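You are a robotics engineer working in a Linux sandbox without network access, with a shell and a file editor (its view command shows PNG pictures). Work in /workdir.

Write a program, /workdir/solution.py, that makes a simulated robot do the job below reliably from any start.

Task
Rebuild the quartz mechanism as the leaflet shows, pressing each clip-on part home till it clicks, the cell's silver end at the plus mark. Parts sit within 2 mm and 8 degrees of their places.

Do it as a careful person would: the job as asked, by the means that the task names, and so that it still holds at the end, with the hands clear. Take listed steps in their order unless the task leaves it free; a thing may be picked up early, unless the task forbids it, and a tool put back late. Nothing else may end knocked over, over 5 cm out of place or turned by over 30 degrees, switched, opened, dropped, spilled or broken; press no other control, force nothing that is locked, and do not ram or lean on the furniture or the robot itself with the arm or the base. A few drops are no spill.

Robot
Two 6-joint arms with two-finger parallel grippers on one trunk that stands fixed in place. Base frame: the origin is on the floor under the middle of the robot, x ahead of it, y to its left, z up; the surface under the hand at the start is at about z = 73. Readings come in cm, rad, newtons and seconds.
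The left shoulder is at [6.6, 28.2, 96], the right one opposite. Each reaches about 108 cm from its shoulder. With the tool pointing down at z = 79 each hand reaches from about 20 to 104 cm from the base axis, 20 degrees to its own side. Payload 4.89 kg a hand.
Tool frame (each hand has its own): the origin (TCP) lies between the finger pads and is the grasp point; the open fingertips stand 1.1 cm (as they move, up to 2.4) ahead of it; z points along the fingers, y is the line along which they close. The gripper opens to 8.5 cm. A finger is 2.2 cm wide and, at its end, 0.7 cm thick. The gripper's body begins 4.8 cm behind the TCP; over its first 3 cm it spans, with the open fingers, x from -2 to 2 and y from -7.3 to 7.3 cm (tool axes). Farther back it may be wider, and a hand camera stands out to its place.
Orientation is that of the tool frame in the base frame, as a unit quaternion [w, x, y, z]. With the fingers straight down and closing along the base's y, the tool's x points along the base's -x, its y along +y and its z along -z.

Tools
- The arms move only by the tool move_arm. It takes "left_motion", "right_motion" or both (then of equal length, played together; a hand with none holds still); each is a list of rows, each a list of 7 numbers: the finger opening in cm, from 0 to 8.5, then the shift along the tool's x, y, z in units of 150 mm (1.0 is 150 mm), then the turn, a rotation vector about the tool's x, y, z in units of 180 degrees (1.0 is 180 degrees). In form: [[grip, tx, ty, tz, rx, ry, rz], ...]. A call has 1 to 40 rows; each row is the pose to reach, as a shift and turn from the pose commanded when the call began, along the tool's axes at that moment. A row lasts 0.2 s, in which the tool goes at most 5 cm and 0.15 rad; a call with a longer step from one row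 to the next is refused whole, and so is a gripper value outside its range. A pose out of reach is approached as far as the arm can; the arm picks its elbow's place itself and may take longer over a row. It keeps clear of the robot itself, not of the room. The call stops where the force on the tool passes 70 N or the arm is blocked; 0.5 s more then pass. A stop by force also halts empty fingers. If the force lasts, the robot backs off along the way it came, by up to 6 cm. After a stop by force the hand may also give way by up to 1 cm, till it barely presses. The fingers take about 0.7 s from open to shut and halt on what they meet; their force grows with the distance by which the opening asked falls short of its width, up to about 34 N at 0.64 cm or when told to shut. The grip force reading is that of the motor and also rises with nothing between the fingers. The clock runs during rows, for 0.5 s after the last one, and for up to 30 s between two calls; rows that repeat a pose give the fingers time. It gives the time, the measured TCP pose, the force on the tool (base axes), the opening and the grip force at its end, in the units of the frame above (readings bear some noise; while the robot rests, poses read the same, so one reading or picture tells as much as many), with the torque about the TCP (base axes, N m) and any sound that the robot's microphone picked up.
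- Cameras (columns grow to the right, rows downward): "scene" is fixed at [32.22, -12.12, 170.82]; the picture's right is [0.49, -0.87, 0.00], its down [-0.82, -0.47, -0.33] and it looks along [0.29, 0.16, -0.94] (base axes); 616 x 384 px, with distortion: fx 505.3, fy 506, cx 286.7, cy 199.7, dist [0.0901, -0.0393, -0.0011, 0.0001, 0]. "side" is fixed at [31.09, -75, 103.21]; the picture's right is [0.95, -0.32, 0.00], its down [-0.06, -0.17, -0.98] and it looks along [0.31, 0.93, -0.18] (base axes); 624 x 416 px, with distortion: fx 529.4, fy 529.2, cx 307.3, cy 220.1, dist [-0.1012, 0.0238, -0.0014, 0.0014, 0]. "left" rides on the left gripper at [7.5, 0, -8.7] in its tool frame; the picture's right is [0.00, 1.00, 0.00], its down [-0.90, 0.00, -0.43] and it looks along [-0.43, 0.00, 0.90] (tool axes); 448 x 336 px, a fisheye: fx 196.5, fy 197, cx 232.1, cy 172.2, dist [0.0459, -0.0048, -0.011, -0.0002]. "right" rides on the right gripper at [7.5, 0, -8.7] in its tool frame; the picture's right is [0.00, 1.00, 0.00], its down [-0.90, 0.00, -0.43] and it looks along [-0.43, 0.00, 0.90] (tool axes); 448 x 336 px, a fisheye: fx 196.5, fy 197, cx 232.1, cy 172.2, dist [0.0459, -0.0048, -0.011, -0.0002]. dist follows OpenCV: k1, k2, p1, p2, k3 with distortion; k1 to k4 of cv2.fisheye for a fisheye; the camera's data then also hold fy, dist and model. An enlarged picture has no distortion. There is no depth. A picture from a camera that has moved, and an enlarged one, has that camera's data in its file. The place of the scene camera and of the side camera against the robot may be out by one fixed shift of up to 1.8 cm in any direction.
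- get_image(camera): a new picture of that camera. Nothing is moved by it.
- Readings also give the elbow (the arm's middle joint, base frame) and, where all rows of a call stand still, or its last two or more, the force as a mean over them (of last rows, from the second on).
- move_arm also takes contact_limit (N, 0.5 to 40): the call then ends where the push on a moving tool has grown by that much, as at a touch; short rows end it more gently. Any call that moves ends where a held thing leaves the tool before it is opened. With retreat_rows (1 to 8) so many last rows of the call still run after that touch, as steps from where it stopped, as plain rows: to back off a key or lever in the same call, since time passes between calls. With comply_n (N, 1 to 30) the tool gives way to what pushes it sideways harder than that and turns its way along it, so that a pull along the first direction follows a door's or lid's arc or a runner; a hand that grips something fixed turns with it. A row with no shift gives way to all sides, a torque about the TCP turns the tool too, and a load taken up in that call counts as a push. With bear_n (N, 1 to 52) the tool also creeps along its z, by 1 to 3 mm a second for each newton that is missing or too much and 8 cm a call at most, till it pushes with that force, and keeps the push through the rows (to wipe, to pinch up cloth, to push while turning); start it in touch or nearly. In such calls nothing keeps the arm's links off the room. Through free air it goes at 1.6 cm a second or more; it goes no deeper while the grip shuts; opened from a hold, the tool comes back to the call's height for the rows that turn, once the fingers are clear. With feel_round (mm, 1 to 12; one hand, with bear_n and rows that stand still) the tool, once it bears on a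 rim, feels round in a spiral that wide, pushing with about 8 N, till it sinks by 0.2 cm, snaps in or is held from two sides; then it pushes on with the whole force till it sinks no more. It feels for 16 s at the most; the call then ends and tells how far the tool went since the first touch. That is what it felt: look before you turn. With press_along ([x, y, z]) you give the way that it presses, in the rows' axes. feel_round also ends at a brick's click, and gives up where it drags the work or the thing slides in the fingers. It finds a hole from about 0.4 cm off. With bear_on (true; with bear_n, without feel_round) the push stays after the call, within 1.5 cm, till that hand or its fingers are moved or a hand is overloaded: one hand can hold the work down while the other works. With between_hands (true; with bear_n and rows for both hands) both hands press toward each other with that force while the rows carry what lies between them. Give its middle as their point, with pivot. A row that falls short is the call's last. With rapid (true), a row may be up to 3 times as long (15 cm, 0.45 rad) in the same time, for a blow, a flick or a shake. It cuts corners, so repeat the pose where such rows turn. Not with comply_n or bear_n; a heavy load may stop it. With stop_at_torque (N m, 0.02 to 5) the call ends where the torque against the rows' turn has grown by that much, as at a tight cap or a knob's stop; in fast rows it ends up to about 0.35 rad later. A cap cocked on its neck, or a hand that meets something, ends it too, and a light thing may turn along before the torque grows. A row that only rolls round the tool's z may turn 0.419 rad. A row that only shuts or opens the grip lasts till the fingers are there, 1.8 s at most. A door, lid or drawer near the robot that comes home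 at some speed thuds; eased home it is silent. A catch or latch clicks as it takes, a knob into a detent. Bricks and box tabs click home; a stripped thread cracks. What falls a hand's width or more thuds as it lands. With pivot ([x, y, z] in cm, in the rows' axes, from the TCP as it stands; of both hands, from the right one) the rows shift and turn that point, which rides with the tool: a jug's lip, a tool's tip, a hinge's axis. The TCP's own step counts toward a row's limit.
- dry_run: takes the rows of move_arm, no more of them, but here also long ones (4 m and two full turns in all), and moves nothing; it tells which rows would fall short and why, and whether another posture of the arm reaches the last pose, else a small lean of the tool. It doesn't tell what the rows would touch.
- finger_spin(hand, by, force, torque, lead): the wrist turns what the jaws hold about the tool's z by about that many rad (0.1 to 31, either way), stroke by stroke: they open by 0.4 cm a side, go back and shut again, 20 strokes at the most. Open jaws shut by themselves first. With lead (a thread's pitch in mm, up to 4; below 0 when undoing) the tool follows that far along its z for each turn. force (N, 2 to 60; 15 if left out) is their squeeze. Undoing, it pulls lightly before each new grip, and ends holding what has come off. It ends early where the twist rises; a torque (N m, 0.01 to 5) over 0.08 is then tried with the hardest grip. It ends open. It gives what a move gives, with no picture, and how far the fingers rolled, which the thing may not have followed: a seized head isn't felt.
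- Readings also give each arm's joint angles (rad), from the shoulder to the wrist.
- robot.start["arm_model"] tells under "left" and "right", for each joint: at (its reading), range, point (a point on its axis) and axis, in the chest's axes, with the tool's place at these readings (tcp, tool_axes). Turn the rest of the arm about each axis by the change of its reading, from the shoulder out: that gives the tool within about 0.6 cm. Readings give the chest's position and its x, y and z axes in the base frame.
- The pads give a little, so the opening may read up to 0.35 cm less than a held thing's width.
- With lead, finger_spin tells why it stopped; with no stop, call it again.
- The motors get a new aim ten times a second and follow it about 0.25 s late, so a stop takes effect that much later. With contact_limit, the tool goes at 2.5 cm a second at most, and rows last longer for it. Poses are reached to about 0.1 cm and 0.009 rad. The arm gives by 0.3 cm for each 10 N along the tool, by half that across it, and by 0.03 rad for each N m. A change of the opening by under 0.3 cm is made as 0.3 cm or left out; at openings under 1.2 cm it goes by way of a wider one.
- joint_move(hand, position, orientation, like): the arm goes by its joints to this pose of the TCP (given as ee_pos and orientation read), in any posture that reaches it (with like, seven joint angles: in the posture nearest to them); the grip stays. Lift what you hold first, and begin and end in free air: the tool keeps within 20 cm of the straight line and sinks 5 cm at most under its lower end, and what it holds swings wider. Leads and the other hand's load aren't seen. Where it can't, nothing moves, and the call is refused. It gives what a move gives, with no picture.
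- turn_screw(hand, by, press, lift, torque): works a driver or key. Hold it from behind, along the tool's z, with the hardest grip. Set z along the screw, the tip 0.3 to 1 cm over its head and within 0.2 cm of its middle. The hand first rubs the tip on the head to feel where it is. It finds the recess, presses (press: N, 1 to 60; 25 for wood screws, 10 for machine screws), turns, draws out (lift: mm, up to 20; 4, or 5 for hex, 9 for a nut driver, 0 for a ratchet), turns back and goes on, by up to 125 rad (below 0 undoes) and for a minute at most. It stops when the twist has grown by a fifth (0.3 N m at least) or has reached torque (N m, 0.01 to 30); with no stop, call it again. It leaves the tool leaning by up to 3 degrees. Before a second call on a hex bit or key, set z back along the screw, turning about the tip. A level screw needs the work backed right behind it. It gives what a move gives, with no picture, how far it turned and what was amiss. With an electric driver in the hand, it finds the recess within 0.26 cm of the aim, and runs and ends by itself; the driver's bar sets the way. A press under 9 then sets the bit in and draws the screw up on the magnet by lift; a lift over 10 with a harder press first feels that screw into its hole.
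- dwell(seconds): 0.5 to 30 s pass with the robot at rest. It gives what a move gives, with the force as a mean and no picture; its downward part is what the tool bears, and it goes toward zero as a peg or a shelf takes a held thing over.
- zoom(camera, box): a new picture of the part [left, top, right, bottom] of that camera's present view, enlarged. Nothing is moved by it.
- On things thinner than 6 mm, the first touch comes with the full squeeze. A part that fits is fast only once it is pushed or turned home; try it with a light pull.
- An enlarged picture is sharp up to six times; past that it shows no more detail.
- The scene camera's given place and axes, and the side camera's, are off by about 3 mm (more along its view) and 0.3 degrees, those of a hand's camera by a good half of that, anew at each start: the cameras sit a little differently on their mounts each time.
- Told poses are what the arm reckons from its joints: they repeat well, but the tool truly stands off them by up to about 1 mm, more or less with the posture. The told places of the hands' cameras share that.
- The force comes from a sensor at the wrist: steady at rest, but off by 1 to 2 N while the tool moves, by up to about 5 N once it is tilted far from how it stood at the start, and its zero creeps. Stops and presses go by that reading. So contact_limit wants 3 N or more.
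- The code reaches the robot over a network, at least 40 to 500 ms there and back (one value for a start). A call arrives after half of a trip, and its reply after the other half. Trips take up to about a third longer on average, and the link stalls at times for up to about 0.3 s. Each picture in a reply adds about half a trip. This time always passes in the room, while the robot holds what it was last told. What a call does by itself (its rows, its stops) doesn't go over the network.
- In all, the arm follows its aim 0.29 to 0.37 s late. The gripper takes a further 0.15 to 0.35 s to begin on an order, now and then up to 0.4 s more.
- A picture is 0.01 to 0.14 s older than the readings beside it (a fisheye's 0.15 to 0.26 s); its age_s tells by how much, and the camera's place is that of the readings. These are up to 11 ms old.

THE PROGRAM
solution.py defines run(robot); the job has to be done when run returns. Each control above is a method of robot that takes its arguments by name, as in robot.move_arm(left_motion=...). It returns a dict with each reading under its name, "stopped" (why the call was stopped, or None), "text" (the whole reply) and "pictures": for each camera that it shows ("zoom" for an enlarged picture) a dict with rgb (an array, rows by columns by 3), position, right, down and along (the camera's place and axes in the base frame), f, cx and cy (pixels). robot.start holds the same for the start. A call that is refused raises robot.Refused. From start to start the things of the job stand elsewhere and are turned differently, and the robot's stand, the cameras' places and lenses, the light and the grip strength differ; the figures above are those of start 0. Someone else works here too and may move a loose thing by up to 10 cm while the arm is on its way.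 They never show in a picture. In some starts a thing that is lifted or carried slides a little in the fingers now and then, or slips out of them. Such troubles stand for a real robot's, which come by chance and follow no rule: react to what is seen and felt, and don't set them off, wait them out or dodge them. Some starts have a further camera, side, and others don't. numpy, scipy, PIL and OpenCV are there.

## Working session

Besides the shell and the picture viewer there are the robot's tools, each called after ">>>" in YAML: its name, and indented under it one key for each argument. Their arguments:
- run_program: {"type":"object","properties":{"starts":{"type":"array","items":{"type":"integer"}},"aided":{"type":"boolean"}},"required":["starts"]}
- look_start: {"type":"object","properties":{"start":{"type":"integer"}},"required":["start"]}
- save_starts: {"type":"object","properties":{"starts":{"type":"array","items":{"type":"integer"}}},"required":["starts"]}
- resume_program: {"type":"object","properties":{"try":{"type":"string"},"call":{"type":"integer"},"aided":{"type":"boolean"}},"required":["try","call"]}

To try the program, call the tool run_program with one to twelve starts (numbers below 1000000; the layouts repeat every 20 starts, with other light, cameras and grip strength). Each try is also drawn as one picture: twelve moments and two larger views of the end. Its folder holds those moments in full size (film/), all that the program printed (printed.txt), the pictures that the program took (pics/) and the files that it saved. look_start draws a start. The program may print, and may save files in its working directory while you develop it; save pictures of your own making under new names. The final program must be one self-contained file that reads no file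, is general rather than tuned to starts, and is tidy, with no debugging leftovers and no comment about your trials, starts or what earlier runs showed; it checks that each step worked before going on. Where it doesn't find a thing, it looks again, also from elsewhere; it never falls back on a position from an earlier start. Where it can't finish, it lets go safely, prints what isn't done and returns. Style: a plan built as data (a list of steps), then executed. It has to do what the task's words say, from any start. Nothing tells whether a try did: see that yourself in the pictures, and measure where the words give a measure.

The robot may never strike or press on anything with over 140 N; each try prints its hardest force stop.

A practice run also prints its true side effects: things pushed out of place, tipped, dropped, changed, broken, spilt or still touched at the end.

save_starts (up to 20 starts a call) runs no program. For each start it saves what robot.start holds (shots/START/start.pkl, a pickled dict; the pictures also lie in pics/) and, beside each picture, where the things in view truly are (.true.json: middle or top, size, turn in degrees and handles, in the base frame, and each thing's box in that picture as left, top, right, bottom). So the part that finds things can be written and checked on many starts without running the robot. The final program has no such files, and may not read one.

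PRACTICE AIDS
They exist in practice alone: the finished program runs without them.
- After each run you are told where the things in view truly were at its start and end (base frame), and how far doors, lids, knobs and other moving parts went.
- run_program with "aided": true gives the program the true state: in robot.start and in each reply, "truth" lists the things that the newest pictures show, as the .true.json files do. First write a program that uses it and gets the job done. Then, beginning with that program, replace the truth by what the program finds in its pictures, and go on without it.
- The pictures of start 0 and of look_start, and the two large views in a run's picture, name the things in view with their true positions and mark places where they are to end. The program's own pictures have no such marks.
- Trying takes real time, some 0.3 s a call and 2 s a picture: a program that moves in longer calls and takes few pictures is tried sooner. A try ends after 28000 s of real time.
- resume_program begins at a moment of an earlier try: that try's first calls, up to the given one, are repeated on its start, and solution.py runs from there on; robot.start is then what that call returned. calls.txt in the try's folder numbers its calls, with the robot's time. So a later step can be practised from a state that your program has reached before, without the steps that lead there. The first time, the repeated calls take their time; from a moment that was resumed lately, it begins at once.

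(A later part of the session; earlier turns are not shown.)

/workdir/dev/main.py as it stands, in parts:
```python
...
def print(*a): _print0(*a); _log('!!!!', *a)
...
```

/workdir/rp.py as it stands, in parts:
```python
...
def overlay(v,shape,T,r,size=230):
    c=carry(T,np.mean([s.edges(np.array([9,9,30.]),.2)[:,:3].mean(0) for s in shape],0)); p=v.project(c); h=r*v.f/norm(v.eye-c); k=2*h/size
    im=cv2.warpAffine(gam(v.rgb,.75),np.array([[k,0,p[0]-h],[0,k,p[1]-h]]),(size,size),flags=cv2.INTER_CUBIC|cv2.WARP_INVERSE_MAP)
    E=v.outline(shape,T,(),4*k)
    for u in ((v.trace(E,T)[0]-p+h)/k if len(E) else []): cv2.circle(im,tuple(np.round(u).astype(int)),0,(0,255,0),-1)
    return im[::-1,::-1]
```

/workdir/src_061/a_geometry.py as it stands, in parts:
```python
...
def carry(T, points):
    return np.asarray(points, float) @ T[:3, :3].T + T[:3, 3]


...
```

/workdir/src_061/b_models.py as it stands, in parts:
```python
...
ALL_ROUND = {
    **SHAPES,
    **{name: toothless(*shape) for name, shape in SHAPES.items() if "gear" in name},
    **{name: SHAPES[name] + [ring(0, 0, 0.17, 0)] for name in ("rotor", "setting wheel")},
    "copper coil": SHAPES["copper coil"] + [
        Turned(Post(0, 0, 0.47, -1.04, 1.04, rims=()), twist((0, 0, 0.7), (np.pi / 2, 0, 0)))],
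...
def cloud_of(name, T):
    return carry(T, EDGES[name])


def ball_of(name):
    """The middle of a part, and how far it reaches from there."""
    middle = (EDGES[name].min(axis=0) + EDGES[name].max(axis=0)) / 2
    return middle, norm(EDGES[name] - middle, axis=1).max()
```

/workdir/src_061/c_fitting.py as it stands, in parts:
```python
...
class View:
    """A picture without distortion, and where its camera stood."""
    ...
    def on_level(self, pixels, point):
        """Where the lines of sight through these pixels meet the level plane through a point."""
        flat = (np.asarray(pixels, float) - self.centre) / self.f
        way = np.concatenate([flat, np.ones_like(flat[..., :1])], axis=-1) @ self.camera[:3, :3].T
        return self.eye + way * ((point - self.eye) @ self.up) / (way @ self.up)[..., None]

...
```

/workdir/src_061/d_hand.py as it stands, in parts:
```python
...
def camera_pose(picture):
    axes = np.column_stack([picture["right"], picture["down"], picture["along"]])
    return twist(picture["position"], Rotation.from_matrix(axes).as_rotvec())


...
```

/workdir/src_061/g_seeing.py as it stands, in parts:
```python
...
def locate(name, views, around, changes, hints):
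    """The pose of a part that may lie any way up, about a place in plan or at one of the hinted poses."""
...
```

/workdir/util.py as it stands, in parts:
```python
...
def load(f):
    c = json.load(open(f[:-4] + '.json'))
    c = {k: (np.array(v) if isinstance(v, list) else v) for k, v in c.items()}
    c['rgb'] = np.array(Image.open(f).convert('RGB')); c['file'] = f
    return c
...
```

>>> run_program:
  starts: [100,101,102,103,104,105,106,107,108,109,110,111]

```text
start 100: the program ran to its end; ended at 844 s after 486 calls; force stops 0; side effects: none; picture: runs/061_start100/film.png
truly, at the start (base frame, cm): stator plate middle [68.3, -16.7, 75.0], turned -89.0 degrees; copper coil middle [61.8, -6.7, 75.5], turned -89.0 degrees; rotor middle [56.8, 2.9, 73.9], turned -164.0 degrees; white gear middle [57.9, -0.3, 73.8], turned 29.0 degrees; yellow gear middle [67.0, 23.9, 73.7], turned 88.0 degrees; blue gear middle [55.5, 31.6, 75.5], turned -72.0 degrees; red gear middle [58.9, 21.1, 75.4], turned -72.0 degrees; green gear middle [51.9, 24.6, 75.4], turned -72.0 degrees; circuit card middle [61.6, -11.9, 74.9], turned -89.0 degrees; bridge plate middle [67.7, -9.0, 75.0], turned -89.0 degrees; gold contact middle [61.9, -17.5, 74.9], turned -89.0 degrees; silver contact middle [62.0, -21.8, 74.9], turned -89.0 degrees; smoky cover middle [50.6, 6.2, 74.1], turned -99.0 degrees; setting wheel middle [81.7, -17.5, 73.6], turned 29.0 degrees; hanger plate middle [68.1, -21.8, 75.0], turned -89.0 degrees; red cell middle [42.0, 6.0, 73.7], turned -36.0 degrees
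truly, at the end (base frame, cm): stator plate middle [62.6, 10.9, 74.6], turned -90.0 degrees; copper coil middle [62.6, 11.6, 75.2], turned -90.0 degrees; rotor middle [61.5, 10.4, 75.4], turned -117.0 degrees; white gear middle [62.7, 9.4, 75.6], turned -60.0 degrees; yellow gear middle [61.7, 8.0, 75.7], turned 120.0 degrees; blue gear middle [62.8, 6.7, 75.8], turned -40.0 degrees; red gear middle [61.5, 5.5, 75.9], turned -38.0 degrees; green gear middle [63.7, 4.9, 75.9], turned -141.0 degrees; circuit card middle [64.5, 8.4, 75.5], turned -90.0 degrees; bridge plate middle [62.0, 7.1, 76.6], turned -91.0 degrees; gold contact middle [67.4, 5.1, 75.4], turned -90.0 degrees; silver contact middle [67.4, 10.4, 75.4], turned -90.0 degrees; smoky cover middle [62.2, 7.7, 76.0], turned -90.0 degrees; setting wheel middle [63.7, 4.8, 77.7], turned 99.0 degrees; hanger plate middle [70.4, 7.7, 74.6], turned -91.0 degrees; red cell middle [67.4, 7.7, 75.8], turned -89.0 degrees
take (red gear): stopped in row 3 (left hand): the held thing left the tool; the commanded pose is now the measured one
The mechanism is rebuilt.

start 101: the program ran to its end; ended at 846 s after 496 calls; force stops 0; side effects: none; picture: runs/061_start101/film.png
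truly, at the start (base frame, cm): stator plate middle [59.0, -20.4, 75.0], turned -83.0 degrees; copper coil middle [51.4, -11.0, 75.5], turned -83.0 degrees; rotor middle [34.6, -2.2, 73.9], turned 129.0 degrees; white gear middle [38.4, 17.0, 73.8], turned 54.0 degrees; yellow gear middle [58.3, 18.9, 73.7], turned 177.0 degrees; blue gear middle [52.4, 28.8, 75.5], turned -90.0 degrees; red gear middle [52.4, 17.8, 75.4], turned -90.0 degrees; green gear middle [46.8, 23.3, 75.4], turned -90.0 degrees; circuit card middle [51.8, -16.2, 74.9], turned -83.0 degrees; bridge plate middle [57.6, -12.7, 75.0], turned -83.0 degrees; gold contact middle [52.7, -21.8, 74.9], turned -83.0 degrees; silver contact middle [53.2, -26.1, 74.9], turned -83.0 degrees; smoky cover middle [42.3, 37.5, 74.1], turned 173.0 degrees; setting wheel middle [36.7, -26.9, 73.6], turned -72.0 degrees; hanger plate middle [59.2, -25.4, 75.0], turned -83.0 degrees; red cell middle [35.7, -10.0, 73.7], turned -31.0 degrees
truly, at the end (base frame, cm): stator plate middle [52.5, 5.9, 74.6], turned -90.0 degrees; copper coil middle [52.5, 6.6, 75.2], turned -90.0 degrees; rotor middle [51.5, 5.4, 75.4], turned 126.0 degrees; white gear middle [52.7, 4.4, 75.6], turned 30.0 degrees; yellow gear middle [51.7, 3.0, 75.7], turned -133.0 degrees; blue gear middle [52.8, 1.7, 75.8], turned -61.0 degrees; red gear middle [51.5, 0.4, 75.9], turned -49.0 degrees; green gear middle [53.7, -0.2, 75.9], turned -145.0 degrees; circuit card middle [54.5, 3.4, 75.5], turned -90.0 degrees; bridge plate middle [52.0, 2.1, 76.6], turned -90.0 degrees; gold contact middle [57.4, 0.1, 75.4], turned -90.0 degrees; silver contact middle [57.4, 5.4, 75.4], turned -90.0 degrees; smoky cover middle [52.2, 2.7, 76.0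], turned -90.0 degrees; setting wheel middle [53.7, -0.2, 77.7], turned -72.0 degrees; hanger plate middle [60.4, 2.7, 74.6], turned -90.0 degrees; red cell middle [57.4, 2.7, 75.8], turned -90.0 degrees
examine (gold contact): stopped in row 9 (right hand): the held thing left the tool; the commanded pose is now the measured one
The mechanism is rebuilt.

start 102: the program ran to its end; ended at 1493 s after 619 calls; force stops 0; side effects: none; picture: runs/061_start102/film.png
truly, at the start (base frame, cm): stator plate middle [53.0, -21.4, 75.0], turned -89.0 degrees; copper coil middle [46.4, -11.4, 75.5], turned -89.0 degrees; rotor middle [44.8, -3.9, 73.9], turned -10.0 degrees; white gear middle [37.0, 10.5, 73.8], turned -54.0 degrees; yellow gear middle [60.9, 26.9, 73.7], turned -63.0 degrees; blue gear middle [46.6, 29.5, 75.5], turned -91.0 degrees; red gear middle [46.5, 18.5, 75.4], turned -91.0 degrees; green gear middle [41.0, 24.0, 75.4], turned -91.0 degrees; circuit card middle [46.2, -16.6, 74.9], turned -89.0 degrees; bridge plate middle [52.3, -13.7, 75.0], turned -89.0 degrees; gold contact middle [46.6, -22.2, 74.9], turned -89.0 degrees; silver contact middle [46.7, -26.5, 74.9], turned -89.0 degrees; smoky cover middle [34.7, -1.8, 74.1], turned -90.0 degrees; setting wheel middle [59.9, -8.2, 73.6], turned 77.0 degrees; hanger plate middle [52.8, -26.5, 75.0], turned -89.0 degrees; red cell middle [33.8, -20.9, 73.7], turned -44.0 degrees
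truly, at the end (base frame, cm): stator plate middle [52.6, 5.8, 74.6], turned -90.0 degrees; copper coil middle [52.6, 6.6, 75.2], turned -90.0 degrees; rotor middle [51.5, 5.4, 75.4], turned 12.0 degrees; white gear middle [52.7, 4.4, 75.6], turned -137.0 degrees; yellow gear middle [51.7, 3.0, 75.7], turned -34.0 degrees; blue gear middle [52.8, 1.7, 75.8], turned 90.0 degrees; red gear middle [51.4, 0.4, 75.9], turned -119.0 degrees; green gear middle [53.7, -0.2, 75.9], turned -148.0 degrees; circuit card middle [54.5, 3.4, 75.5], turned -90.0 degrees; bridge plate middle [52.0, 2.1, 76.6], turned -90.0 degrees; gold contact middle [57.4, 0.1, 75.4], turned -90.0 degrees; silver contact middle [57.4, 5.4, 75.4], turned -90.0 degrees; smoky cover middle [52.2, 2.7, 76.0], turned -90.0 degrees; setting wheel middle [53.7, -0.2, 77.7], turned 57.0 degrees; hanger plate middle [60.4, 2.7, 74.6], turned -90.0 degrees; red cell middle [57.4, 2.7, 75.8], turned -90.0 degrees
examine (blue gear): stopped in row 5 (left hand): the held thing left the tool; the commanded pose is now the measured one
examine (red gear): stopped in row 5 (left hand): the held thing left the tool; the commanded pose is now the measured one
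examine (red gear): stopped in row 7 (left hand): the held thing left the tool; the commanded pose is now the measured one
examine (bridge plate): stopped in row 19 (right hand): the held thing left the tool; the commanded pose is now the measured one
line_up (silver contact): stopped in row 5 (right hand): the held thing left the tool; the commanded pose is now the measured one
The mechanism is rebuilt.

start 103: the program ran to its end; ended at 688 s after 441 calls; force stops 0; side effects: none; picture: runs/061_start103/film.png
truly, at the start (base frame, cm): stator plate middle [71.8, -19.5, 75.0], turned -101.0 degrees; copper coil middle [67.4, -8.3, 75.5], turned -101.0 degrees; rotor middle [53.1, 20.8, 73.9], turned 33.0 degrees; white gear middle [74.7, 2.7, 73.8], turned -53.0 degrees; yellow gear middle [68.2, 26.7, 73.7], turned 118.0 degrees; blue gear middle [62.4, 28.8, 75.5], turned -90.0 degrees; red gear middle [62.4, 17.8, 75.4], turned -90.0 degrees; green gear middle [56.8, 23.3, 75.4], turned -90.0 degrees; circuit card middle [66.2, -13.4, 74.9], turned -101.0 degrees; bridge plate middle [72.8, -11.8, 75.0], turned -101.0 degrees; gold contact middle [65.4, -19.0, 74.9], turned -101.0 degrees; silver contact middle [64.6, -23.2, 74.9], turned -101.0 degrees; smoky cover middle [47.7, -10.4, 74.1], turned 177.0 degrees; setting wheel middle [44.5, 9.7, 73.6], turned -17.0 degrees; hanger plate middle [70.6, -24.4, 75.0], turned -101.0 degrees; red cell middle [61.9, -27.5, 74.3], turned 91.0 degrees
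truly, at the end (base frame, cm): stator plate middle [62.7, 6.0, 74.6], turned -90.0 degrees; copper coil middle [62.6, 6.7, 75.2], turned -90.0 degrees; rotor middle [61.6, 5.5, 75.4], turned 82.0 degrees; white gear middle [62.8, 4.5, 75.6], turned -109.0 degrees; yellow gear middle [61.7, 3.1, 75.7], turned 169.0 degrees; blue gear middle [62.8, 1.8, 75.8], turned -60.0 degrees; red gear middle [61.6, 0.5, 75.9], turned -50.0 degrees; green gear middle [63.7, -0.1, 75.9], turned -150.0 degrees; circuit card middle [64.6, 3.5, 75.5], turned -90.0 degrees; bridge plate middle [62.0, 2.2, 76.6], turned -90.0 degrees; gold contact middle [67.4, 0.1, 75.4], turned -90.0 degrees; silver contact middle [67.4, 5.4, 75.4], turned -90.0 degrees; smoky cover middle [62.3, 2.8, 76.0], turned -90.0 degrees; setting wheel middle [63.7, -0.1, 77.7], turned -57.0 degrees; hanger plate middle [70.5, 2.8, 74.6], turned -91.0 degrees; red cell middle [67.4, 2.8, 75.8], turned -90.0 degrees
The mechanism is rebuilt.

start 104: the program ran to its end; ended at 683 s after 430 calls; force stops 0; side effects: none; picture: runs/061_start104/film.png
truly, at the start (base frame, cm): stator plate middle [57.1, -16.6, 75.0], turned -83.0 degrees; copper coil middle [49.5, -7.3, 75.5], turned -83.0 degrees; rotor middle [61.9, 9.6, 73.9], turned 100.0 degrees; white gear middle [64.4, 20.3, 73.8], turned 177.0 degrees; yellow gear middle [31.7, 10.0, 73.7], turned -169.0 degrees; blue gear middle [55.8, 39.4, 75.5], turned -81.0 degrees; red gear middle [57.6, 28.5, 75.4], turned -81.0 degrees; green gear middle [51.2, 33.1, 75.4], turned -81.0 degrees; circuit card middle [49.9, -12.5, 74.9], turned -83.0 degrees; bridge plate middle [55.7, -8.9, 75.0], turned -83.0 degrees;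 gold contact middle [50.8, -18.1, 74.9], turned -83.0 degrees; silver contact middle [51.3, -22.3, 74.9], turned -83.0 degrees; smoky cover middle [39.2, 20.9, 74.1], turned -54.0 degrees; setting wheel middle [38.9, -0.4, 73.6], turned 146.0 degrees; hanger plate middle [57.4, -21.6, 75.0], turned -83.0 degrees; red cell middle [34.7, -16.6, 73.7], turned 45.0 degrees
truly, at the end (base frame, cm): stator plate middle [52.6, 10.9, 74.6], turned -90.0 degrees; copper coil middle [52.5, 11.6, 75.2], turned -90.0 degrees; rotor middle [51.5, 10.4, 75.4], turned 155.0 degrees; white gear middle [52.7, 9.4, 75.6], turned 150.0 degrees; yellow gear middle [51.7, 8.0, 75.7], turned -84.0 degrees; blue gear middle [52.8, 6.7, 75.8], turned -60.0 degrees; red gear middle [51.4, 5.4, 75.9], turned -49.0 degrees; green gear middle [53.6, 4.8, 75.9], turned -161.0 degrees; circuit card middle [54.5, 8.4, 75.5], turned -90.0 degrees; bridge plate middle [52.0, 7.1, 76.6], turned -90.0 degrees; gold contact middle [57.4, 5.1, 75.4], turned -90.0 degrees; silver contact middle [57.4, 10.4, 75.4], turned -90.0 degrees; smoky cover middle [52.2, 7.7, 76.0], turned -90.0 degrees; setting wheel middle [53.7, 4.8, 77.7], turned -174.0 degrees; hanger plate middle [60.4, 7.7, 74.6], turned -90.0 degrees; red cell middle [57.4, 7.7, 75.8], turned -90.0 degrees
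The mechanism is rebuilt.

start 105: the program ran to its end; ended at 733 s after 468 calls; force stops 0; side effects: none; picture: runs/061_start105/film.png
truly, at the start (base frame, cm): stator plate middle [77.6, -17.0, 75.0], turned -93.0 degrees; copper coil middle [71.7, -6.5, 75.5], turned -93.0 degrees; rotor middle [78.2, 23.6, 73.9], turned 102.0 degrees; white gear middle [67.1, -1.0, 73.8], turned -62.0 degrees; yellow gear middle [72.3, 34.1, 74.7], turned 178.0 degrees; blue gear middle [68.9, 38.7, 75.5], turned -76.0 degrees; red gear middle [71.6, 28.0, 75.4], turned -76.0 degrees; green gear middle [64.8, 32.0, 75.4], turned -76.0 degrees; circuit card middle [71.2, -11.7, 74.9], turned -93.0 degrees; bridge plate middle [77.5, -9.2, 75.0], turned -93.0 degrees; gold contact middle [71.1, -17.4, 74.9], turned -93.0 degrees; silver contact middle [70.9, -21.6, 74.9], turned -93.0 degrees; smoky cover middle [58.6, 12.7, 74.1], turned 137.0 degrees; setting wheel middle [59.0, 3.8, 73.6], turned 108.0 degrees; hanger plate middle [77.0, -22.0, 75.0], turned -93.0 degrees; red cell middle [64.0, -14.7, 74.7], turned 11.0 degrees
truly, at the end (base frame, cm): stator plate middle [72.6, 10.9, 74.6], turned -90.0 degrees; copper coil middle [72.6, 11.6, 75.2], turned -90.0 degrees; rotor middle [71.6, 10.4, 75.4], turned -41.0 degrees; white gear middle [72.7, 9.4, 75.6], turned -67.0 degrees; yellow gear middle [71.7, 8.0, 75.7], turned -140.0 degrees; blue gear middle [72.8, 6.7, 75.8], turned -56.0 degrees; red gear middle [71.5, 5.4, 75.9], turned -45.0 degrees; green gear middle [73.7, 4.8, 75.9], turned -142.0 degrees; circuit card middle [74.5, 8.4, 75.5], turned -90.0 degrees; bridge plate middle [72.0, 7.1, 76.6], turned -91.0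 degrees; gold contact middle [77.4, 5.1, 75.4], turned -90.0 degrees; silver contact middle [77.4, 10.4, 75.4], turned -90.0 degrees; smoky cover middle [72.2, 7.7, 76.0], turned -90.0 degrees; setting wheel middle [73.7, 4.8, 77.7], turned 127.0 degrees; hanger plate middle [80.4, 7.7, 74.6], turned -90.0 degrees; red cell middle [77.4, 7.7, 75.8], turned -90.0 degrees
examine (rotor): stopped in row 4 (left hand): the held thing left the tool; the commanded pose is now the measured one
The mechanism is rebuilt.

start 106: the program ran to its end; ended at 865 s after 430 calls; force stops 0; side effects: none; picture: runs/061_start106/film.png
truly, at the start (base frame, cm): stator plate middle [65.2, -17.7, 75.0], turned -87.0 degrees; copper coil middle [58.2, -7.9, 75.5], turned -87.0 degrees; rotor middle [73.6, 0.9, 73.9], turned 68.0 degrees; white gear middle [59.3, 40.5, 73.8], turned 121.0 degrees; yellow gear middle [70.5, 18.5, 73.7], turned -74.0 degrees; blue gear middle [71.2, 38.0, 75.5], turned -91.0 degrees; red gear middle [71.1, 27.0, 75.4], turned -91.0 degrees; green gear middle [65.6, 32.6, 75.4], turned -91.0 degrees; circuit card middle [58.3, -13.1, 74.9], turned -87.0 degrees; bridge plate middle [64.3, -10.0, 75.0], turned -87.0 degrees; gold contact middle [58.9, -18.8, 74.9], turned -87.0 degrees; silver contact middle [59.1, -23.0, 74.9], turned -87.0 degrees; smoky cover middle [52.0, 20.7, 74.1], turned 157.0 degrees; setting wheel middle [75.0, -16.9, 73.6], turned -88.0 degrees; hanger plate middle [65.2, -22.8, 75.0], turned -87.0 degrees; red cell middle [46.6, -5.8, 73.7], turned 124.0 degrees
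truly, at the end (base frame, cm): stator plate middle [62.6, 10.9, 74.6], turned -90.0 degrees; copper coil middle [62.6, 11.7, 75.2], turned -90.0 degrees; rotor middle [61.5, 10.5, 75.4], turned 92.0 degrees; white gear middle [62.7, 9.5, 75.6], turned 69.0 degrees; yellow gear middle [61.7, 8.0, 75.7], turned -26.0 degrees; blue gear middle [62.8, 6.8, 75.8], turned -72.0 degrees; red gear middle [61.4, 5.5, 75.9], turned -61.0 degrees; green gear middle [63.7, 4.9, 75.9], turned -161.0 degrees; circuit card middle [64.5, 8.5, 75.5], turned -90.0 degrees; bridge plate middle [62.0, 7.2, 76.6], turned -90.0 degrees; gold contact middle [67.4, 5.1, 75.4], turned -90.0 degrees; silver contact middle [67.4, 10.4, 75.4], turned -90.0 degrees; smoky cover middle [62.2, 7.8, 76.0], turned -90.0 degrees; setting wheel middle [63.7, 4.9, 77.7], turned -99.0 degrees; hanger plate middle [70.4, 7.8, 74.6], turned -90.0 degrees; red cell middle [67.4, 7.8, 75.8], turned -90.0 degrees
The mechanism is rebuilt.

start 107: the program ran to its end; ended at 676 s after 435 calls; force stops 0; side effects: none; picture: runs/061_start107/film.png
truly, at the start (base frame, cm): stator plate middle [73.3, -19.3, 75.0], turned -102.0 degrees; copper coil middle [69.2, -8.1, 75.5], turned -102.0 degrees; rotor middle [65.9, 0.1, 73.9], turned -76.0 degrees; white gear middle [72.7, 34.1, 73.8], turned 29.0 degrees; yellow gear middle [83.3, 13.5, 73.7], turned 100.0 degrees; blue gear middle [72.4, 28.8, 75.5], turned -90.0 degrees; red gear middle [72.4, 17.8, 75.4], turned -90.0 degrees; green gear middle [66.8, 23.3, 75.4], turned -90.0 degrees; circuit card middle [67.8, -13.1, 74.9], turned -102.0 degrees; bridge plate middle [74.5, -11.7, 75.0], turned -102.0 degrees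; gold contact middle [66.9, -18.6, 74.9], turned -102.0 degrees; silver contact middle [65.9, -22.8, 74.9], turned -102.0 degrees; smoky cover middle [60.4, 7.1, 74.1], turned 17.0 degrees; setting wheel middle [55.0, -27.7, 73.6], turned -27.0 degrees; hanger plate middle [71.9, -24.2, 75.0], turned -102.0 degrees; red cell middle [70.2, -30.4, 73.7], turned -46.0 degrees
truly, at the end (base frame, cm): stator plate middle [72.5, 5.9, 74.6], turned -90.0 degrees; copper coil middle [72.5, 6.6, 75.2], turned -90.0 degrees; rotor middle [71.5, 5.4, 75.4], turned -69.0 degrees; white gear middle [72.7, 4.4, 75.6], turned -14.0 degrees; yellow gear middle [71.7, 3.0, 75.7], turned 150.0 degrees; blue gear middle [72.8, 1.7, 75.8], turned -60.0 degrees; red gear middle [71.5, 0.4, 75.9], turned -49.0 degrees; green gear middle [73.7, -0.2, 75.9], turned -159.0 degrees; circuit card middle [74.5, 3.4, 75.5], turned -90.0 degrees; bridge plate middle [72.0, 2.1, 76.6], turned -91.0 degrees; gold contact middle [77.4, 0.1, 75.4], turned -90.0 degrees; silver contact middle [77.4, 5.4, 75.4], turned -90.0 degrees; smoky cover middle [72.2, 2.7, 76.0], turned -90.0 degrees; setting wheel middle [73.7, -0.2, 77.7], turned -26.0 degrees; hanger plate middle [80.4, 2.7, 74.6], turned -90.0 degrees; red cell middle [77.4, 2.7, 75.8], turned -90.0 degrees
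The mechanism is rebuilt.

start 108: the program ran to its end; ended at 696 s after 438 calls; force stops 0; side effects: none; picture: runs/061_start108/film.png
truly, at the start (base frame, cm): stator plate middle [67.3, -17.0, 75.0], turned -85.0 degrees; copper coil middle [59.9, -7.5, 75.5], turned -85.0 degrees; rotor middle [54.4, 1.4, 73.9], turned 51.0 degrees; white gear middle [50.9, 33.9, 73.8], turned 176.0 degrees; yellow gear middle [43.5, 4.3, 73.7], turned -105.0 degrees; blue gear middle [68.3, 30.9, 75.5], turned -102.0 degrees; red gear middle [66.0, 20.1, 75.4], turned -102.0 degrees; green gear middle [61.7, 26.7, 75.4], turned -102.0 degrees; circuit card middle [60.2, -12.7, 74.9], turned -85.0 degrees; bridge plate middle [66.1, -9.4, 75.0], turned -85.0 degrees; gold contact middle [61.0, -18.3, 74.9], turned -85.0 degrees; silver contact middle [61.4, -22.6, 74.9], turned -85.0 degrees; smoky cover middle [45.3, -21.5, 74.1], turned 66.0 degrees; setting wheel middle [74.7, -3.9, 73.6], turned 23.0 degrees; hanger plate middle [67.4, -22.1, 75.0], turned -85.0 degrees; red cell middle [55.0, -16.9, 74.7], turned 76.0 degrees
truly, at the end (base frame, cm): stator plate middle [62.6, 11.0, 74.6], turned -90.0 degrees; copper coil middle [62.6, 11.7, 75.2], turned -90.0 degrees; rotor middle [61.6, 10.5, 75.4], turned 108.0 degrees; white gear middle [62.7, 9.5, 75.6], turned 133.0 degrees; yellow gear middle [61.7, 8.1, 75.7], turned -34.0 degrees; blue gear middle [62.7, 6.8, 75.8], turned -75.0 degrees; red gear middle [61.5, 5.5, 75.9], turned -62.0 degrees; green gear middle [63.7, 4.9, 75.9], turned 180.0 degrees; circuit card middle [64.5, 8.5, 75.5], turned -90.0 degrees; bridge plate middle [62.0, 7.2, 76.6], turned -90.0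 degrees; gold contact middle [67.4, 5.1, 75.4], turned -90.0 degrees; silver contact middle [67.4, 10.4, 75.4], turned -90.0 degrees; smoky cover middle [62.2, 7.8, 76.0], turned -90.0 degrees; setting wheel middle [63.7, 4.9, 77.7], turned -27.0 degrees; hanger plate middle [70.4, 7.8, 74.6], turned -90.0 degrees; red cell middle [67.4, 7.8, 75.8], turned -91.0 degrees
The mechanism is rebuilt.

start 109: the program ran to its end; ended at 1790 s after 825 calls; force stops 0; side effects: none; picture: runs/061_start109/film.png
truly, at the start (base frame, cm): stator plate middle [56.8, -10.9, 75.0], turned -88.0 degrees; copper coil middle [50.0, -1.0, 75.5], turned -88.0 degrees; rotor middle [63.7, 17.3, 73.9], turned -75.0 degrees; white gear middle [39.3, 4.4, 73.8], turned 105.0 degrees; yellow gear middle [65.7, 23.5, 73.7], turned -74.0 degrees; blue gear middle [64.4, 37.3, 75.5], turned -103.0 degrees; red gear middle [61.8, 26.6, 75.4], turned -103.0 degrees; green gear middle [57.6, 33.2, 75.4], turned -103.0 degrees; circuit card middle [50.0, -6.2, 74.9], turned -88.0 degrees; bridge plate middle [56.0, -3.2, 75.0], turned -88.0 degrees; gold contact middle [50.4, -11.8, 74.9], turned -88.0 degrees; silver contact middle [50.5, -16.1, 74.9], turned -88.0 degrees; smoky cover middle [39.6, 18.6, 74.1], turned 20.0 degrees; setting wheel middle [42.9, -1.6, 74.6], turned -52.0 degrees; hanger plate middle [56.6, -15.9, 75.0], turned -88.0 degrees; red cell middle [43.8, 9.0, 73.7], turned -173.0 degrees
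truly, at the end (base frame, cm): stator plate middle [52.6, 15.9, 74.6], turned -90.0 degrees; copper coil middle [52.6, 16.6, 75.2], turned -90.0 degrees; rotor middle [51.6, 15.4, 75.4], turned -30.0 degrees; white gear middle [52.8, 14.4, 75.6], turned 90.0 degrees; yellow gear middle [51.8, 13.0, 75.7], turned -30.0 degrees; blue gear middle [52.8, 11.7, 75.8], turned -83.0 degrees; red gear middle [51.5, 10.4, 75.9], turned -89.0 degrees; green gear middle [53.8, 9.8, 75.9], turned 178.0 degrees; circuit card middle [54.6, 13.4, 75.5], turned -90.0 degrees; bridge plate middle [52.0, 12.1, 76.6], turned -90.0 degrees; gold contact middle [57.4, 10.1, 75.4], turned -90.0 degrees; silver contact middle [57.4, 15.4, 75.4], turned -90.0 degrees; smoky cover middle [52.3, 12.7, 76.0], turned -90.0 degrees; setting wheel middle [53.7, 9.8, 77.7], turned -14.0 degrees; hanger plate middle [60.5, 12.7, 74.6], turned -90.0 degrees; red cell middle [57.4, 12.7, 75.8], turned -90.0 degrees
examine (stator plate): stopped in row 5 (left hand): the held thing left the tool; the commanded pose is now the measured one
examine (bridge plate): stopped in row 4 (left hand): the held thing left the tool; the commanded pose is now the measured one
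take (bridge plate): the fingers missed the bridge plate
take (bridge plate): the way down beside the bridge plate is blocked
take (bridge plate): the way down beside the bridge plate is blocked
take (bridge plate): the way down beside the bridge plate is blocked
take (bridge plate): the way down beside the bridge plate is blocked
take (bridge plate): the way down beside the bridge plate is blocked
take (bridge plate): the way down beside the bridge plate is blocked
take (bridge plate): the way down beside the bridge plate is blocked
take (bridge plate): the fingers met something over the bridge plate
take (bridge plate): the fingers met something over the bridge plate
take (bridge plate): the fingers met something beside the bridge plate
The mechanism is rebuilt.

start 110: the program ran to its end; ended at 786 s after 488 calls; force stops 0; side effects: none; picture: runs/061_start110/film.png
truly, at the start (base frame, cm): stator plate middle [76.6, -26.4, 75.0], turned -87.0 degrees; copper coil middle [69.6, -16.7, 75.5], turned -87.0 degrees; rotor middle [78.7, -9.0, 73.9], turned -161.0 degrees; white gear middle [68.9, -10.9, 73.8], turned -148.0 degrees; yellow gear middle [77.2, 13.7, 73.7], turned -130.0 degrees; blue gear middle [58.3, 25.0, 75.5], turned -61.0 degrees; red gear middle [63.6, 15.4, 75.4], turned -61.0 degrees; green gear middle [56.1, 17.5, 75.4], turned -61.0 degrees; circuit card middle [69.7, -21.9, 74.9], turned -87.0 degrees; bridge plate middle [75.7, -18.8, 75.0], turned -87.0 degrees; gold contact middle [70.2, -27.5, 74.9], turned -87.0 degrees; silver contact middle [70.4, -31.8, 74.9], turned -87.0 degrees; smoky cover middle [51.9, -19.1, 74.1], turned -84.0 degrees; setting wheel middle [59.9, -10.5, 73.6], turned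 -144.0 degrees; hanger plate middle [76.5, -31.5, 75.0], turned -87.0 degrees; red cell middle [55.2, -30.6, 73.7], turned 131.0 degrees
truly, at the end (base frame, cm): stator plate middle [67.5, 0.9, 74.6], turned -89.0 degrees; copper coil middle [67.5, 1.6, 75.2], turned -90.0 degrees; rotor middle [66.5, 0.4, 75.4], turned -119.0 degrees; white gear middle [67.7, -0.6, 75.6], turned 78.0 degrees; yellow gear middle [66.7, -2.0, 75.7], turned -78.0 degrees; blue gear middle [67.8, -3.3, 75.8], turned -25.0 degrees; red gear middle [66.4, -4.6, 75.9], turned 100.0 degrees; green gear middle [68.7, -5.2, 75.9], turned -120.0 degrees; circuit card middle [69.5, -1.5, 75.5], turned -90.0 degrees; bridge plate middle [67.0, -2.9, 76.6], turned -90.0 degrees; gold contact middle [72.4, -4.9, 75.4], turned -90.0 degrees; silver contact middle [72.4, 0.4, 75.4], turned -90.0 degrees; smoky cover middle [67.2, -2.3, 76.0], turned -90.0 degrees; setting wheel middle [68.7, -5.2, 77.7], turned -164.0 degrees; hanger plate middle [75.4, -2.2, 74.6], turned -89.0 degrees; red cell middle [72.4, -2.3, 75.8], turned -90.0 degrees
examine (red gear): stopped in row 6 (left hand): the held thing left the tool; the commanded pose is now the measured one
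The mechanism is rebuilt.

start 111: the program ran to its end; ended at 757 s after 457 calls; force stops 0; side effects: none; picture: runs/061_start111/film.png
truly, at the start (base frame, cm): stator plate middle [58.4, -20.4, 75.0], turned -84.0 degrees; copper coil middle [50.8, -11.0, 75.5], turned -84.0 degrees; rotor middle [51.1, 37.9, 73.9], turned 31.0 degrees; white gear middle [62.4, 7.4, 73.8], turned 96.0 degrees; yellow gear middle [38.1, 11.7, 73.7], turned 144.0 degrees; blue gear middle [44.1, 32.0, 75.5], turned -65.0 degrees; red gear middle [48.7, 22.0, 75.4], turned -65.0 degrees; green gear middle [41.3, 24.7, 75.4], turned -65.0 degrees; circuit card middle [51.2, -16.2, 74.9], turned -84.0 degrees; bridge plate middle [57.0, -12.8, 75.0], turned -84.0 degrees; gold contact middle [52.1, -21.8, 74.9], turned -84.0 degrees; silver contact middle [52.5, -26.1, 74.9], turned -84.0 degrees; smoky cover middle [64.2, 29.8, 74.1], turned -106.0 degrees; setting wheel middle [42.9, -0.9, 73.6], turned 70.0 degrees; hanger plate middle [58.6, -25.5, 75.0], turned -84.0 degrees; red cell middle [34.8, -19.0, 73.7], turned -19.0 degrees
truly, at the end (base frame, cm): stator plate middle [52.6, 5.9, 74.6], turned -90.0 degrees; copper coil middle [52.6, 6.6, 75.2], turned -90.0 degrees; rotor middle [51.5, 5.4, 75.4], turned 65.0 degrees; white gear middle [52.7, 4.4, 75.6], turned 74.0 degrees; yellow gear middle [51.7, 3.0, 75.7], turned -169.0 degrees; blue gear middle [52.7, 1.7, 75.8], turned -35.0 degrees; red gear middle [51.4, 0.4, 75.9], turned -30.0 degrees; green gear middle [53.6, -0.2, 75.9], turned -129.0 degrees; circuit card middle [54.5, 3.4, 75.5], turned -90.0 degrees; bridge plate middle [52.0, 2.1, 76.6], turned -90.0 degrees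; gold contact middle [57.4, 0.1, 75.4], turned -90.0 degrees; silver contact middle [57.4, 5.4, 75.4], turned -90.0 degrees; smoky cover middle [52.2, 2.7, 76.0], turned -90.0 degrees; setting wheel middle [53.7, -0.2, 77.7], turned 40.0 degrees; hanger plate middle [60.4, 2.7, 74.6], turned -90.0 degrees; red cell middle [57.4, 2.7, 75.8], turned -90.0 degrees
take (circuit card): stopped in row 3 (right hand): the held thing left the tool; the commanded pose is now the measured one
The mechanism is rebuilt.
```

View /workdir/runs/061_start109/film.png

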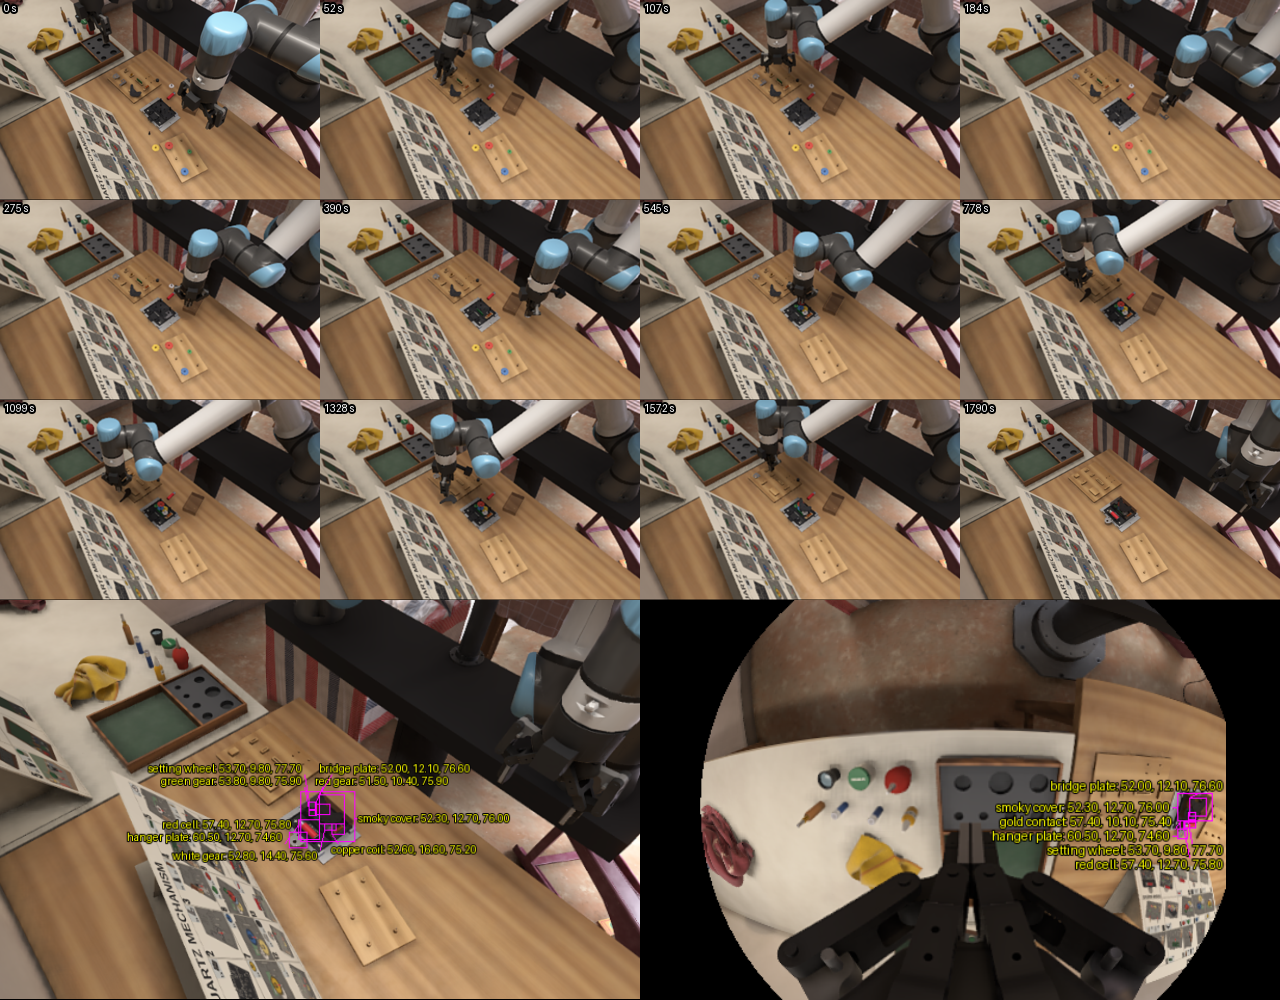

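```bash
cd /workdir; cp solution.py final_061.py; ls runs/061_start109 runs/061_start109/film; ls runs/061_start109/pics | grep -c png; python3 - <<'E'
import glob,json,os
fs=sorted(glob.glob('/workdir/runs/061_start109/pics/*_zoom.json'),key=lambda f:int(os.path.basename(f).split('_')[0]))
for f in fs[55:135]:
    j=json.load(open(f)); print(os.path.basename(f)[:4],[round(x) for x in j['position']],end=' | ')
E
```

```text
runs/061_start109:
calls.txt
film
film.png
pics
printed.txt
solution.py

runs/061_start109/film:
00_0s.png
01_52s.png
02_107s.png
03_184s.png
04_275s.png
05_390s.png
06_545s.png
07_778s.png
08_1099s.png
09_1328s.png
10_1572s.png
11_1790s.png
301
192_ [55, 19, 88] | 202_ [55, 19, 90] | 204_ [39, 9, 118] | 206_ [33, 8, 89] | 215_ [38, 33, 92] | 217_ [47, 19, 89] | 218_ [47, 19, 89] | 225_ [47, 19, 90] | 227_ [52, 18, 118] | 230_ [58, 24, 89] | 238_ [38, 19, 92] | 240_ [46, 9, 88] | 241_ [46, 9, 89] | 249_ [46, 9, 90] | 251_ [52, 25, 118] | 253_ [57, 36, 89] | 261_ [37, 21, 92] | 263_ [46, 8, 89] | 264_ [46, 8, 89] | 271_ [46, 8, 90] | 273_ [48, 23, 118] | 275_ [50, 32, 89] | 285_ [41, 16, 92] | 287_ [51, 17, 90] | 288_ [51, 17, 90] | 296_ [51, 17, 90] | 298_ [50, 20, 118] | 300_ [54, 27, 89] | 308_ [37, 23, 92] | 311_ [45, 7, 88] | 312_ [45, 7, 88] | 319_ [45, 7, 90] | 321_ [47, 5, 118] | 323_ [47, -3, 89] | 335_ [48, 5, 118] | 337_ [51, 3, 91] | 339_ [49, -3, 91] | 341_ [51, -9, 91] | 344_ [55, 2, 92] | 346_ [52, -3, 91] | 348_ [55, -9, 92] | 360_ [48, 5, 118] | 362_ [55, 2, 92] | 364_ [53, -4, 91] | 366_ [55, -10, 92] | 374_ [42, -16, 118] | 375_ [42, -16, 118] | 376_ [42, -16, 118] | 377_ [42, -16, 118] | 379_ [67, -16, 118] | 380_ [67, -16, 118] | 381_ [67, -16, 118] | 382_ [67, -16, 118] | 385_ [42, 24, 118] | 386_ [42, 24, 118] | 387_ [42, 24, 118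] | 388_ [42, 24, 118] | 390_ [67, 24, 118] | 391_ [67, 24, 118] | 392_ [67, 24, 118] | 393_ [67, 24, 118] | 397_ [48, 5, 118] | 399_ [55, 2, 92] | 401_ [52, -3, 92] | 403_ [55, -9, 92] | 411_ [42, -16, 118] | 412_ [42, -16, 118] | 413_ [42, -16, 118] | 414_ [42, -16, 118] | 416_ [67, -16, 118] | 417_ [67, -16, 118] | 418_ [67, -16, 118] | 419_ [67, -16, 118] | 422_ [42, 24, 118] | 423_ [42, 24, 118] | 424_ [42, 24, 118] | 425_ [42, 24, 118] | 427_ [67, 24, 118] | 428_ [67, 24, 118] | 429_ [67, 24, 118] | 
```

```bash
cd /workdir; python3 - <<'E'
from PIL import Image
import glob,os,json
d='/workdir/runs/061_start109/pics/'
fs=sorted(glob.glob(d+'*_zoom.json'),key=lambda f:int(os.path.basename(f).split('_')[0]))
print([ (int(os.path.basename(f).split('_')[0]),[round(x) for x in json.load(open(f))['position']]) for f in fs if int(os.path.basename(f).split('_')[0])>590 and json.load(open(f))['position'][2]<100][:30])
ns=[344,346,348,362,364,366]
W=Image.new('RGB',(1290,860))
for k,n in enumerate(ns): W.paste(Image.open(d+f'{n}_zoom.png').convert('RGB').resize((430,430),Image.BICUBIC),(430*(k%3),430*(k//3)))
W.save('/workdir/v/a.png')
E
sed -n 349,374p runs/061_start109/calls.txt | cut -c1-120
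```

```text
[(617, [55, 5, 91]), (619, [52, -1, 92]), (621, [55, -7, 91]), (632, [54, 5, 91]), (634, [52, -1, 91]), (636, [54, -7, 91]), (647, [54, 5, 91]), (649, [52, -1, 91]), (651, [54, -7, 91]), (662, [55, 4, 92]), (664, [52, -1, 91]), (666, [55, -7, 91]), (683, [41, 35, 91]), (685, [39, 29, 91]), (687, [41, 23, 91]), (698, [30, 28, 92]), (700, [43, 12, 87]), (701, [43, 12, 87]), (713, [43, 12, 89]), (717, [43, -18, 89]), (719, [43, -18, 91]), (726, [52, 10, 92]), (728, [50, 16, 88]), (729, [50, 16, 88]), (739, [50, 16, 90]), (743, [42, -13, 89]), (751, [52, 8, 92]), (753, [50, 10, 88]), (754, [50, 10, 88]), (764, [50, 10, 90])]
349 721.9 s move_arm
350 722.0 s zoom
351 722.2 s zoom
352 722.4 s zoom
353 722.6 s zoom
354 725.3 s move_arm
355 737.8 s move_arm
356 737.9 s zoom
357 741.0 s move_arm
358 741.2 s zoom
359 744.5 s move_arm
360 744.6 s zoom
361 747.9 s move_arm
362 748.0 s zoom
363 771.0 s move_arm
364 774.0 s move_arm
365 775.8 s move_arm
366 777.9 s move_arm
367 781.3 s move_arm
368 784.3 s move_arm
369 784.5 s zoom
370 784.6 s zoom
371 784.9 s zoom
372 785.0 s zoom
373 788.1 s move_arm
374 788.2 s zoom
```

View /workdir/v/a.png

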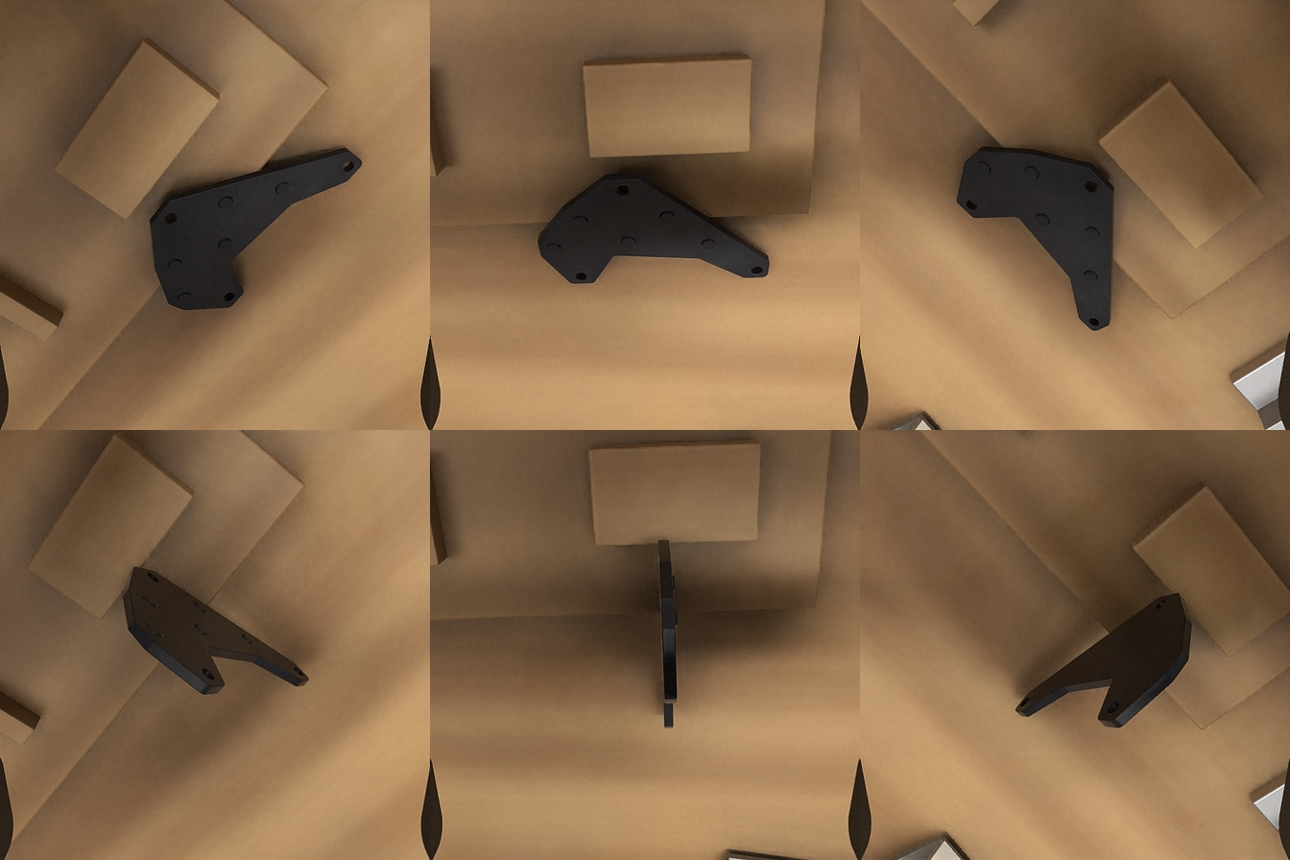

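```bash
cd /workdir; sed -n '/^class View/,/def project/p' src/*.py | head -30; sed -n '/^def search_all_round/,/^$/p' src/c_fitting.py; cat > d11.py <<'E'
from rp import *
import json,sys
d='runs/061_start109/pics/'
def V(n):
    j=json.load(open(d+f'{n}_zoom.json')); j['rgb']=np.array(Image.open(d+f'{n}_zoom.png').convert('RGB'))
    v=View(j,camera_pose(j),[]); v.finger_row=np.inf; return v
class C:
    def share(s,p): return 0.7
name='bridge plate'; ims=[]
for ns in ((362,364,366),(399,401,403)):
    vs=[V(n) for n in ns]; around=vs[1].on_level(vs[1].size/2,np.array([0,0,74.2]))
    t0=time.time(); T,s=locate(name,vs,around,C(),[]); print(around,s,carry(T,ball_of(name)[0]),T[:3,2],time.time()-t0,cloud_of(name,T)[:,2].min(),cloud_of(name,T)[:,2].max())
    ims.append(np.hstack([overlay(x,ALL_ROUND[name],T,ball_of(name)[1]+1,330) for x in vs])); pickle.dump(T,open('b.pkl','wb'))
cv2.imwrite('v/a.png',np.vstack(ims)[...,::-1])
E
python3 d11.py
```

```text
class View:
    """A picture without distortion, and where its camera stood."""

    def __init__(self, picture, camera, shades=()):
        self.rgb, self.camera, self.shades = picture["rgb"], camera, list(shades)
        self.finger_row, self.maps, self.up = np.inf, {}, UP
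        self.f, self.centre = picture["f"], np.array([picture["cx"], picture["cy"]])
        self.eye, self.size = camera[:3, 3], np.array(self.rgb.shape[1::-1])
        self.smooth = cv2.GaussianBlur(self.rgb.astype(np.float32), (0, 0), 0.7)

    def project(self, points):
def search_all_round(shape, middle, size, views, places, count):
    """The shape in so many chance turns, each with its middle at the place where all views match best."""
    pad, centre, outlines, found = 90, places.mean(axis=0), {}, []
    maps = [np.pad(view.edge_maps(1), ((0, 0), (pad, pad), (pad, pad))) for view in views]
    spots = [np.round(view.project(places).clip(-30, view.size + 30)).astype(int) + pad for view in views]
    windows = [(spot.min(axis=0), np.ptp(spot, axis=0) + 1, spot - spot.min(axis=0)) for spot in spots]
    for turn in Rotation.random(count).as_rotvec():
        T, score = twist(centre, turn) @ twist(-middle), 0
        for view, edge_maps, (corner, extent, spot) in zip(views, maps, windows):
            eye = carry(inv(T), view.eye)
            side = tuple(np.round(6 * unit(eye - middle)))
            if side not in outlines:
                edges = np.vstack([solid.edges(eye, size / 12) for solid in shape])
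                outlines[side] = apart(edges[~hidden(edges[:, :3], eye, [(shape, np.eye(4))])], eye, size / 6)
            pixels, normals = view.trace(outlines[side], T)
            scores = edge_scores(edge_maps, pixels - view.project(centre) + corner, normals, *extent)
            score = score + (scores[spot[:, 1], spot[:, 0]] - 0.25) * len(pixels)
        found.append(Fit(twist(places[score.argmax()] - centre) @ T, score.max()))
    return sorted(found, key=lambda match: -match.support)

[59.983 -3.916 74.2  ] 0.8149515986442566 [59.27  -3.261 75.115] [-0.039  0.999  0.006] 17.320119380950928 73.00100043060846 78.92555363053438
[59.372 -3.49  74.2  ] 0.8125720620155334 [59.547 -3.255 75.073] [-0.028  1.     0.001] 17.85355019569397 72.69563644279663 78.86538511994527
```

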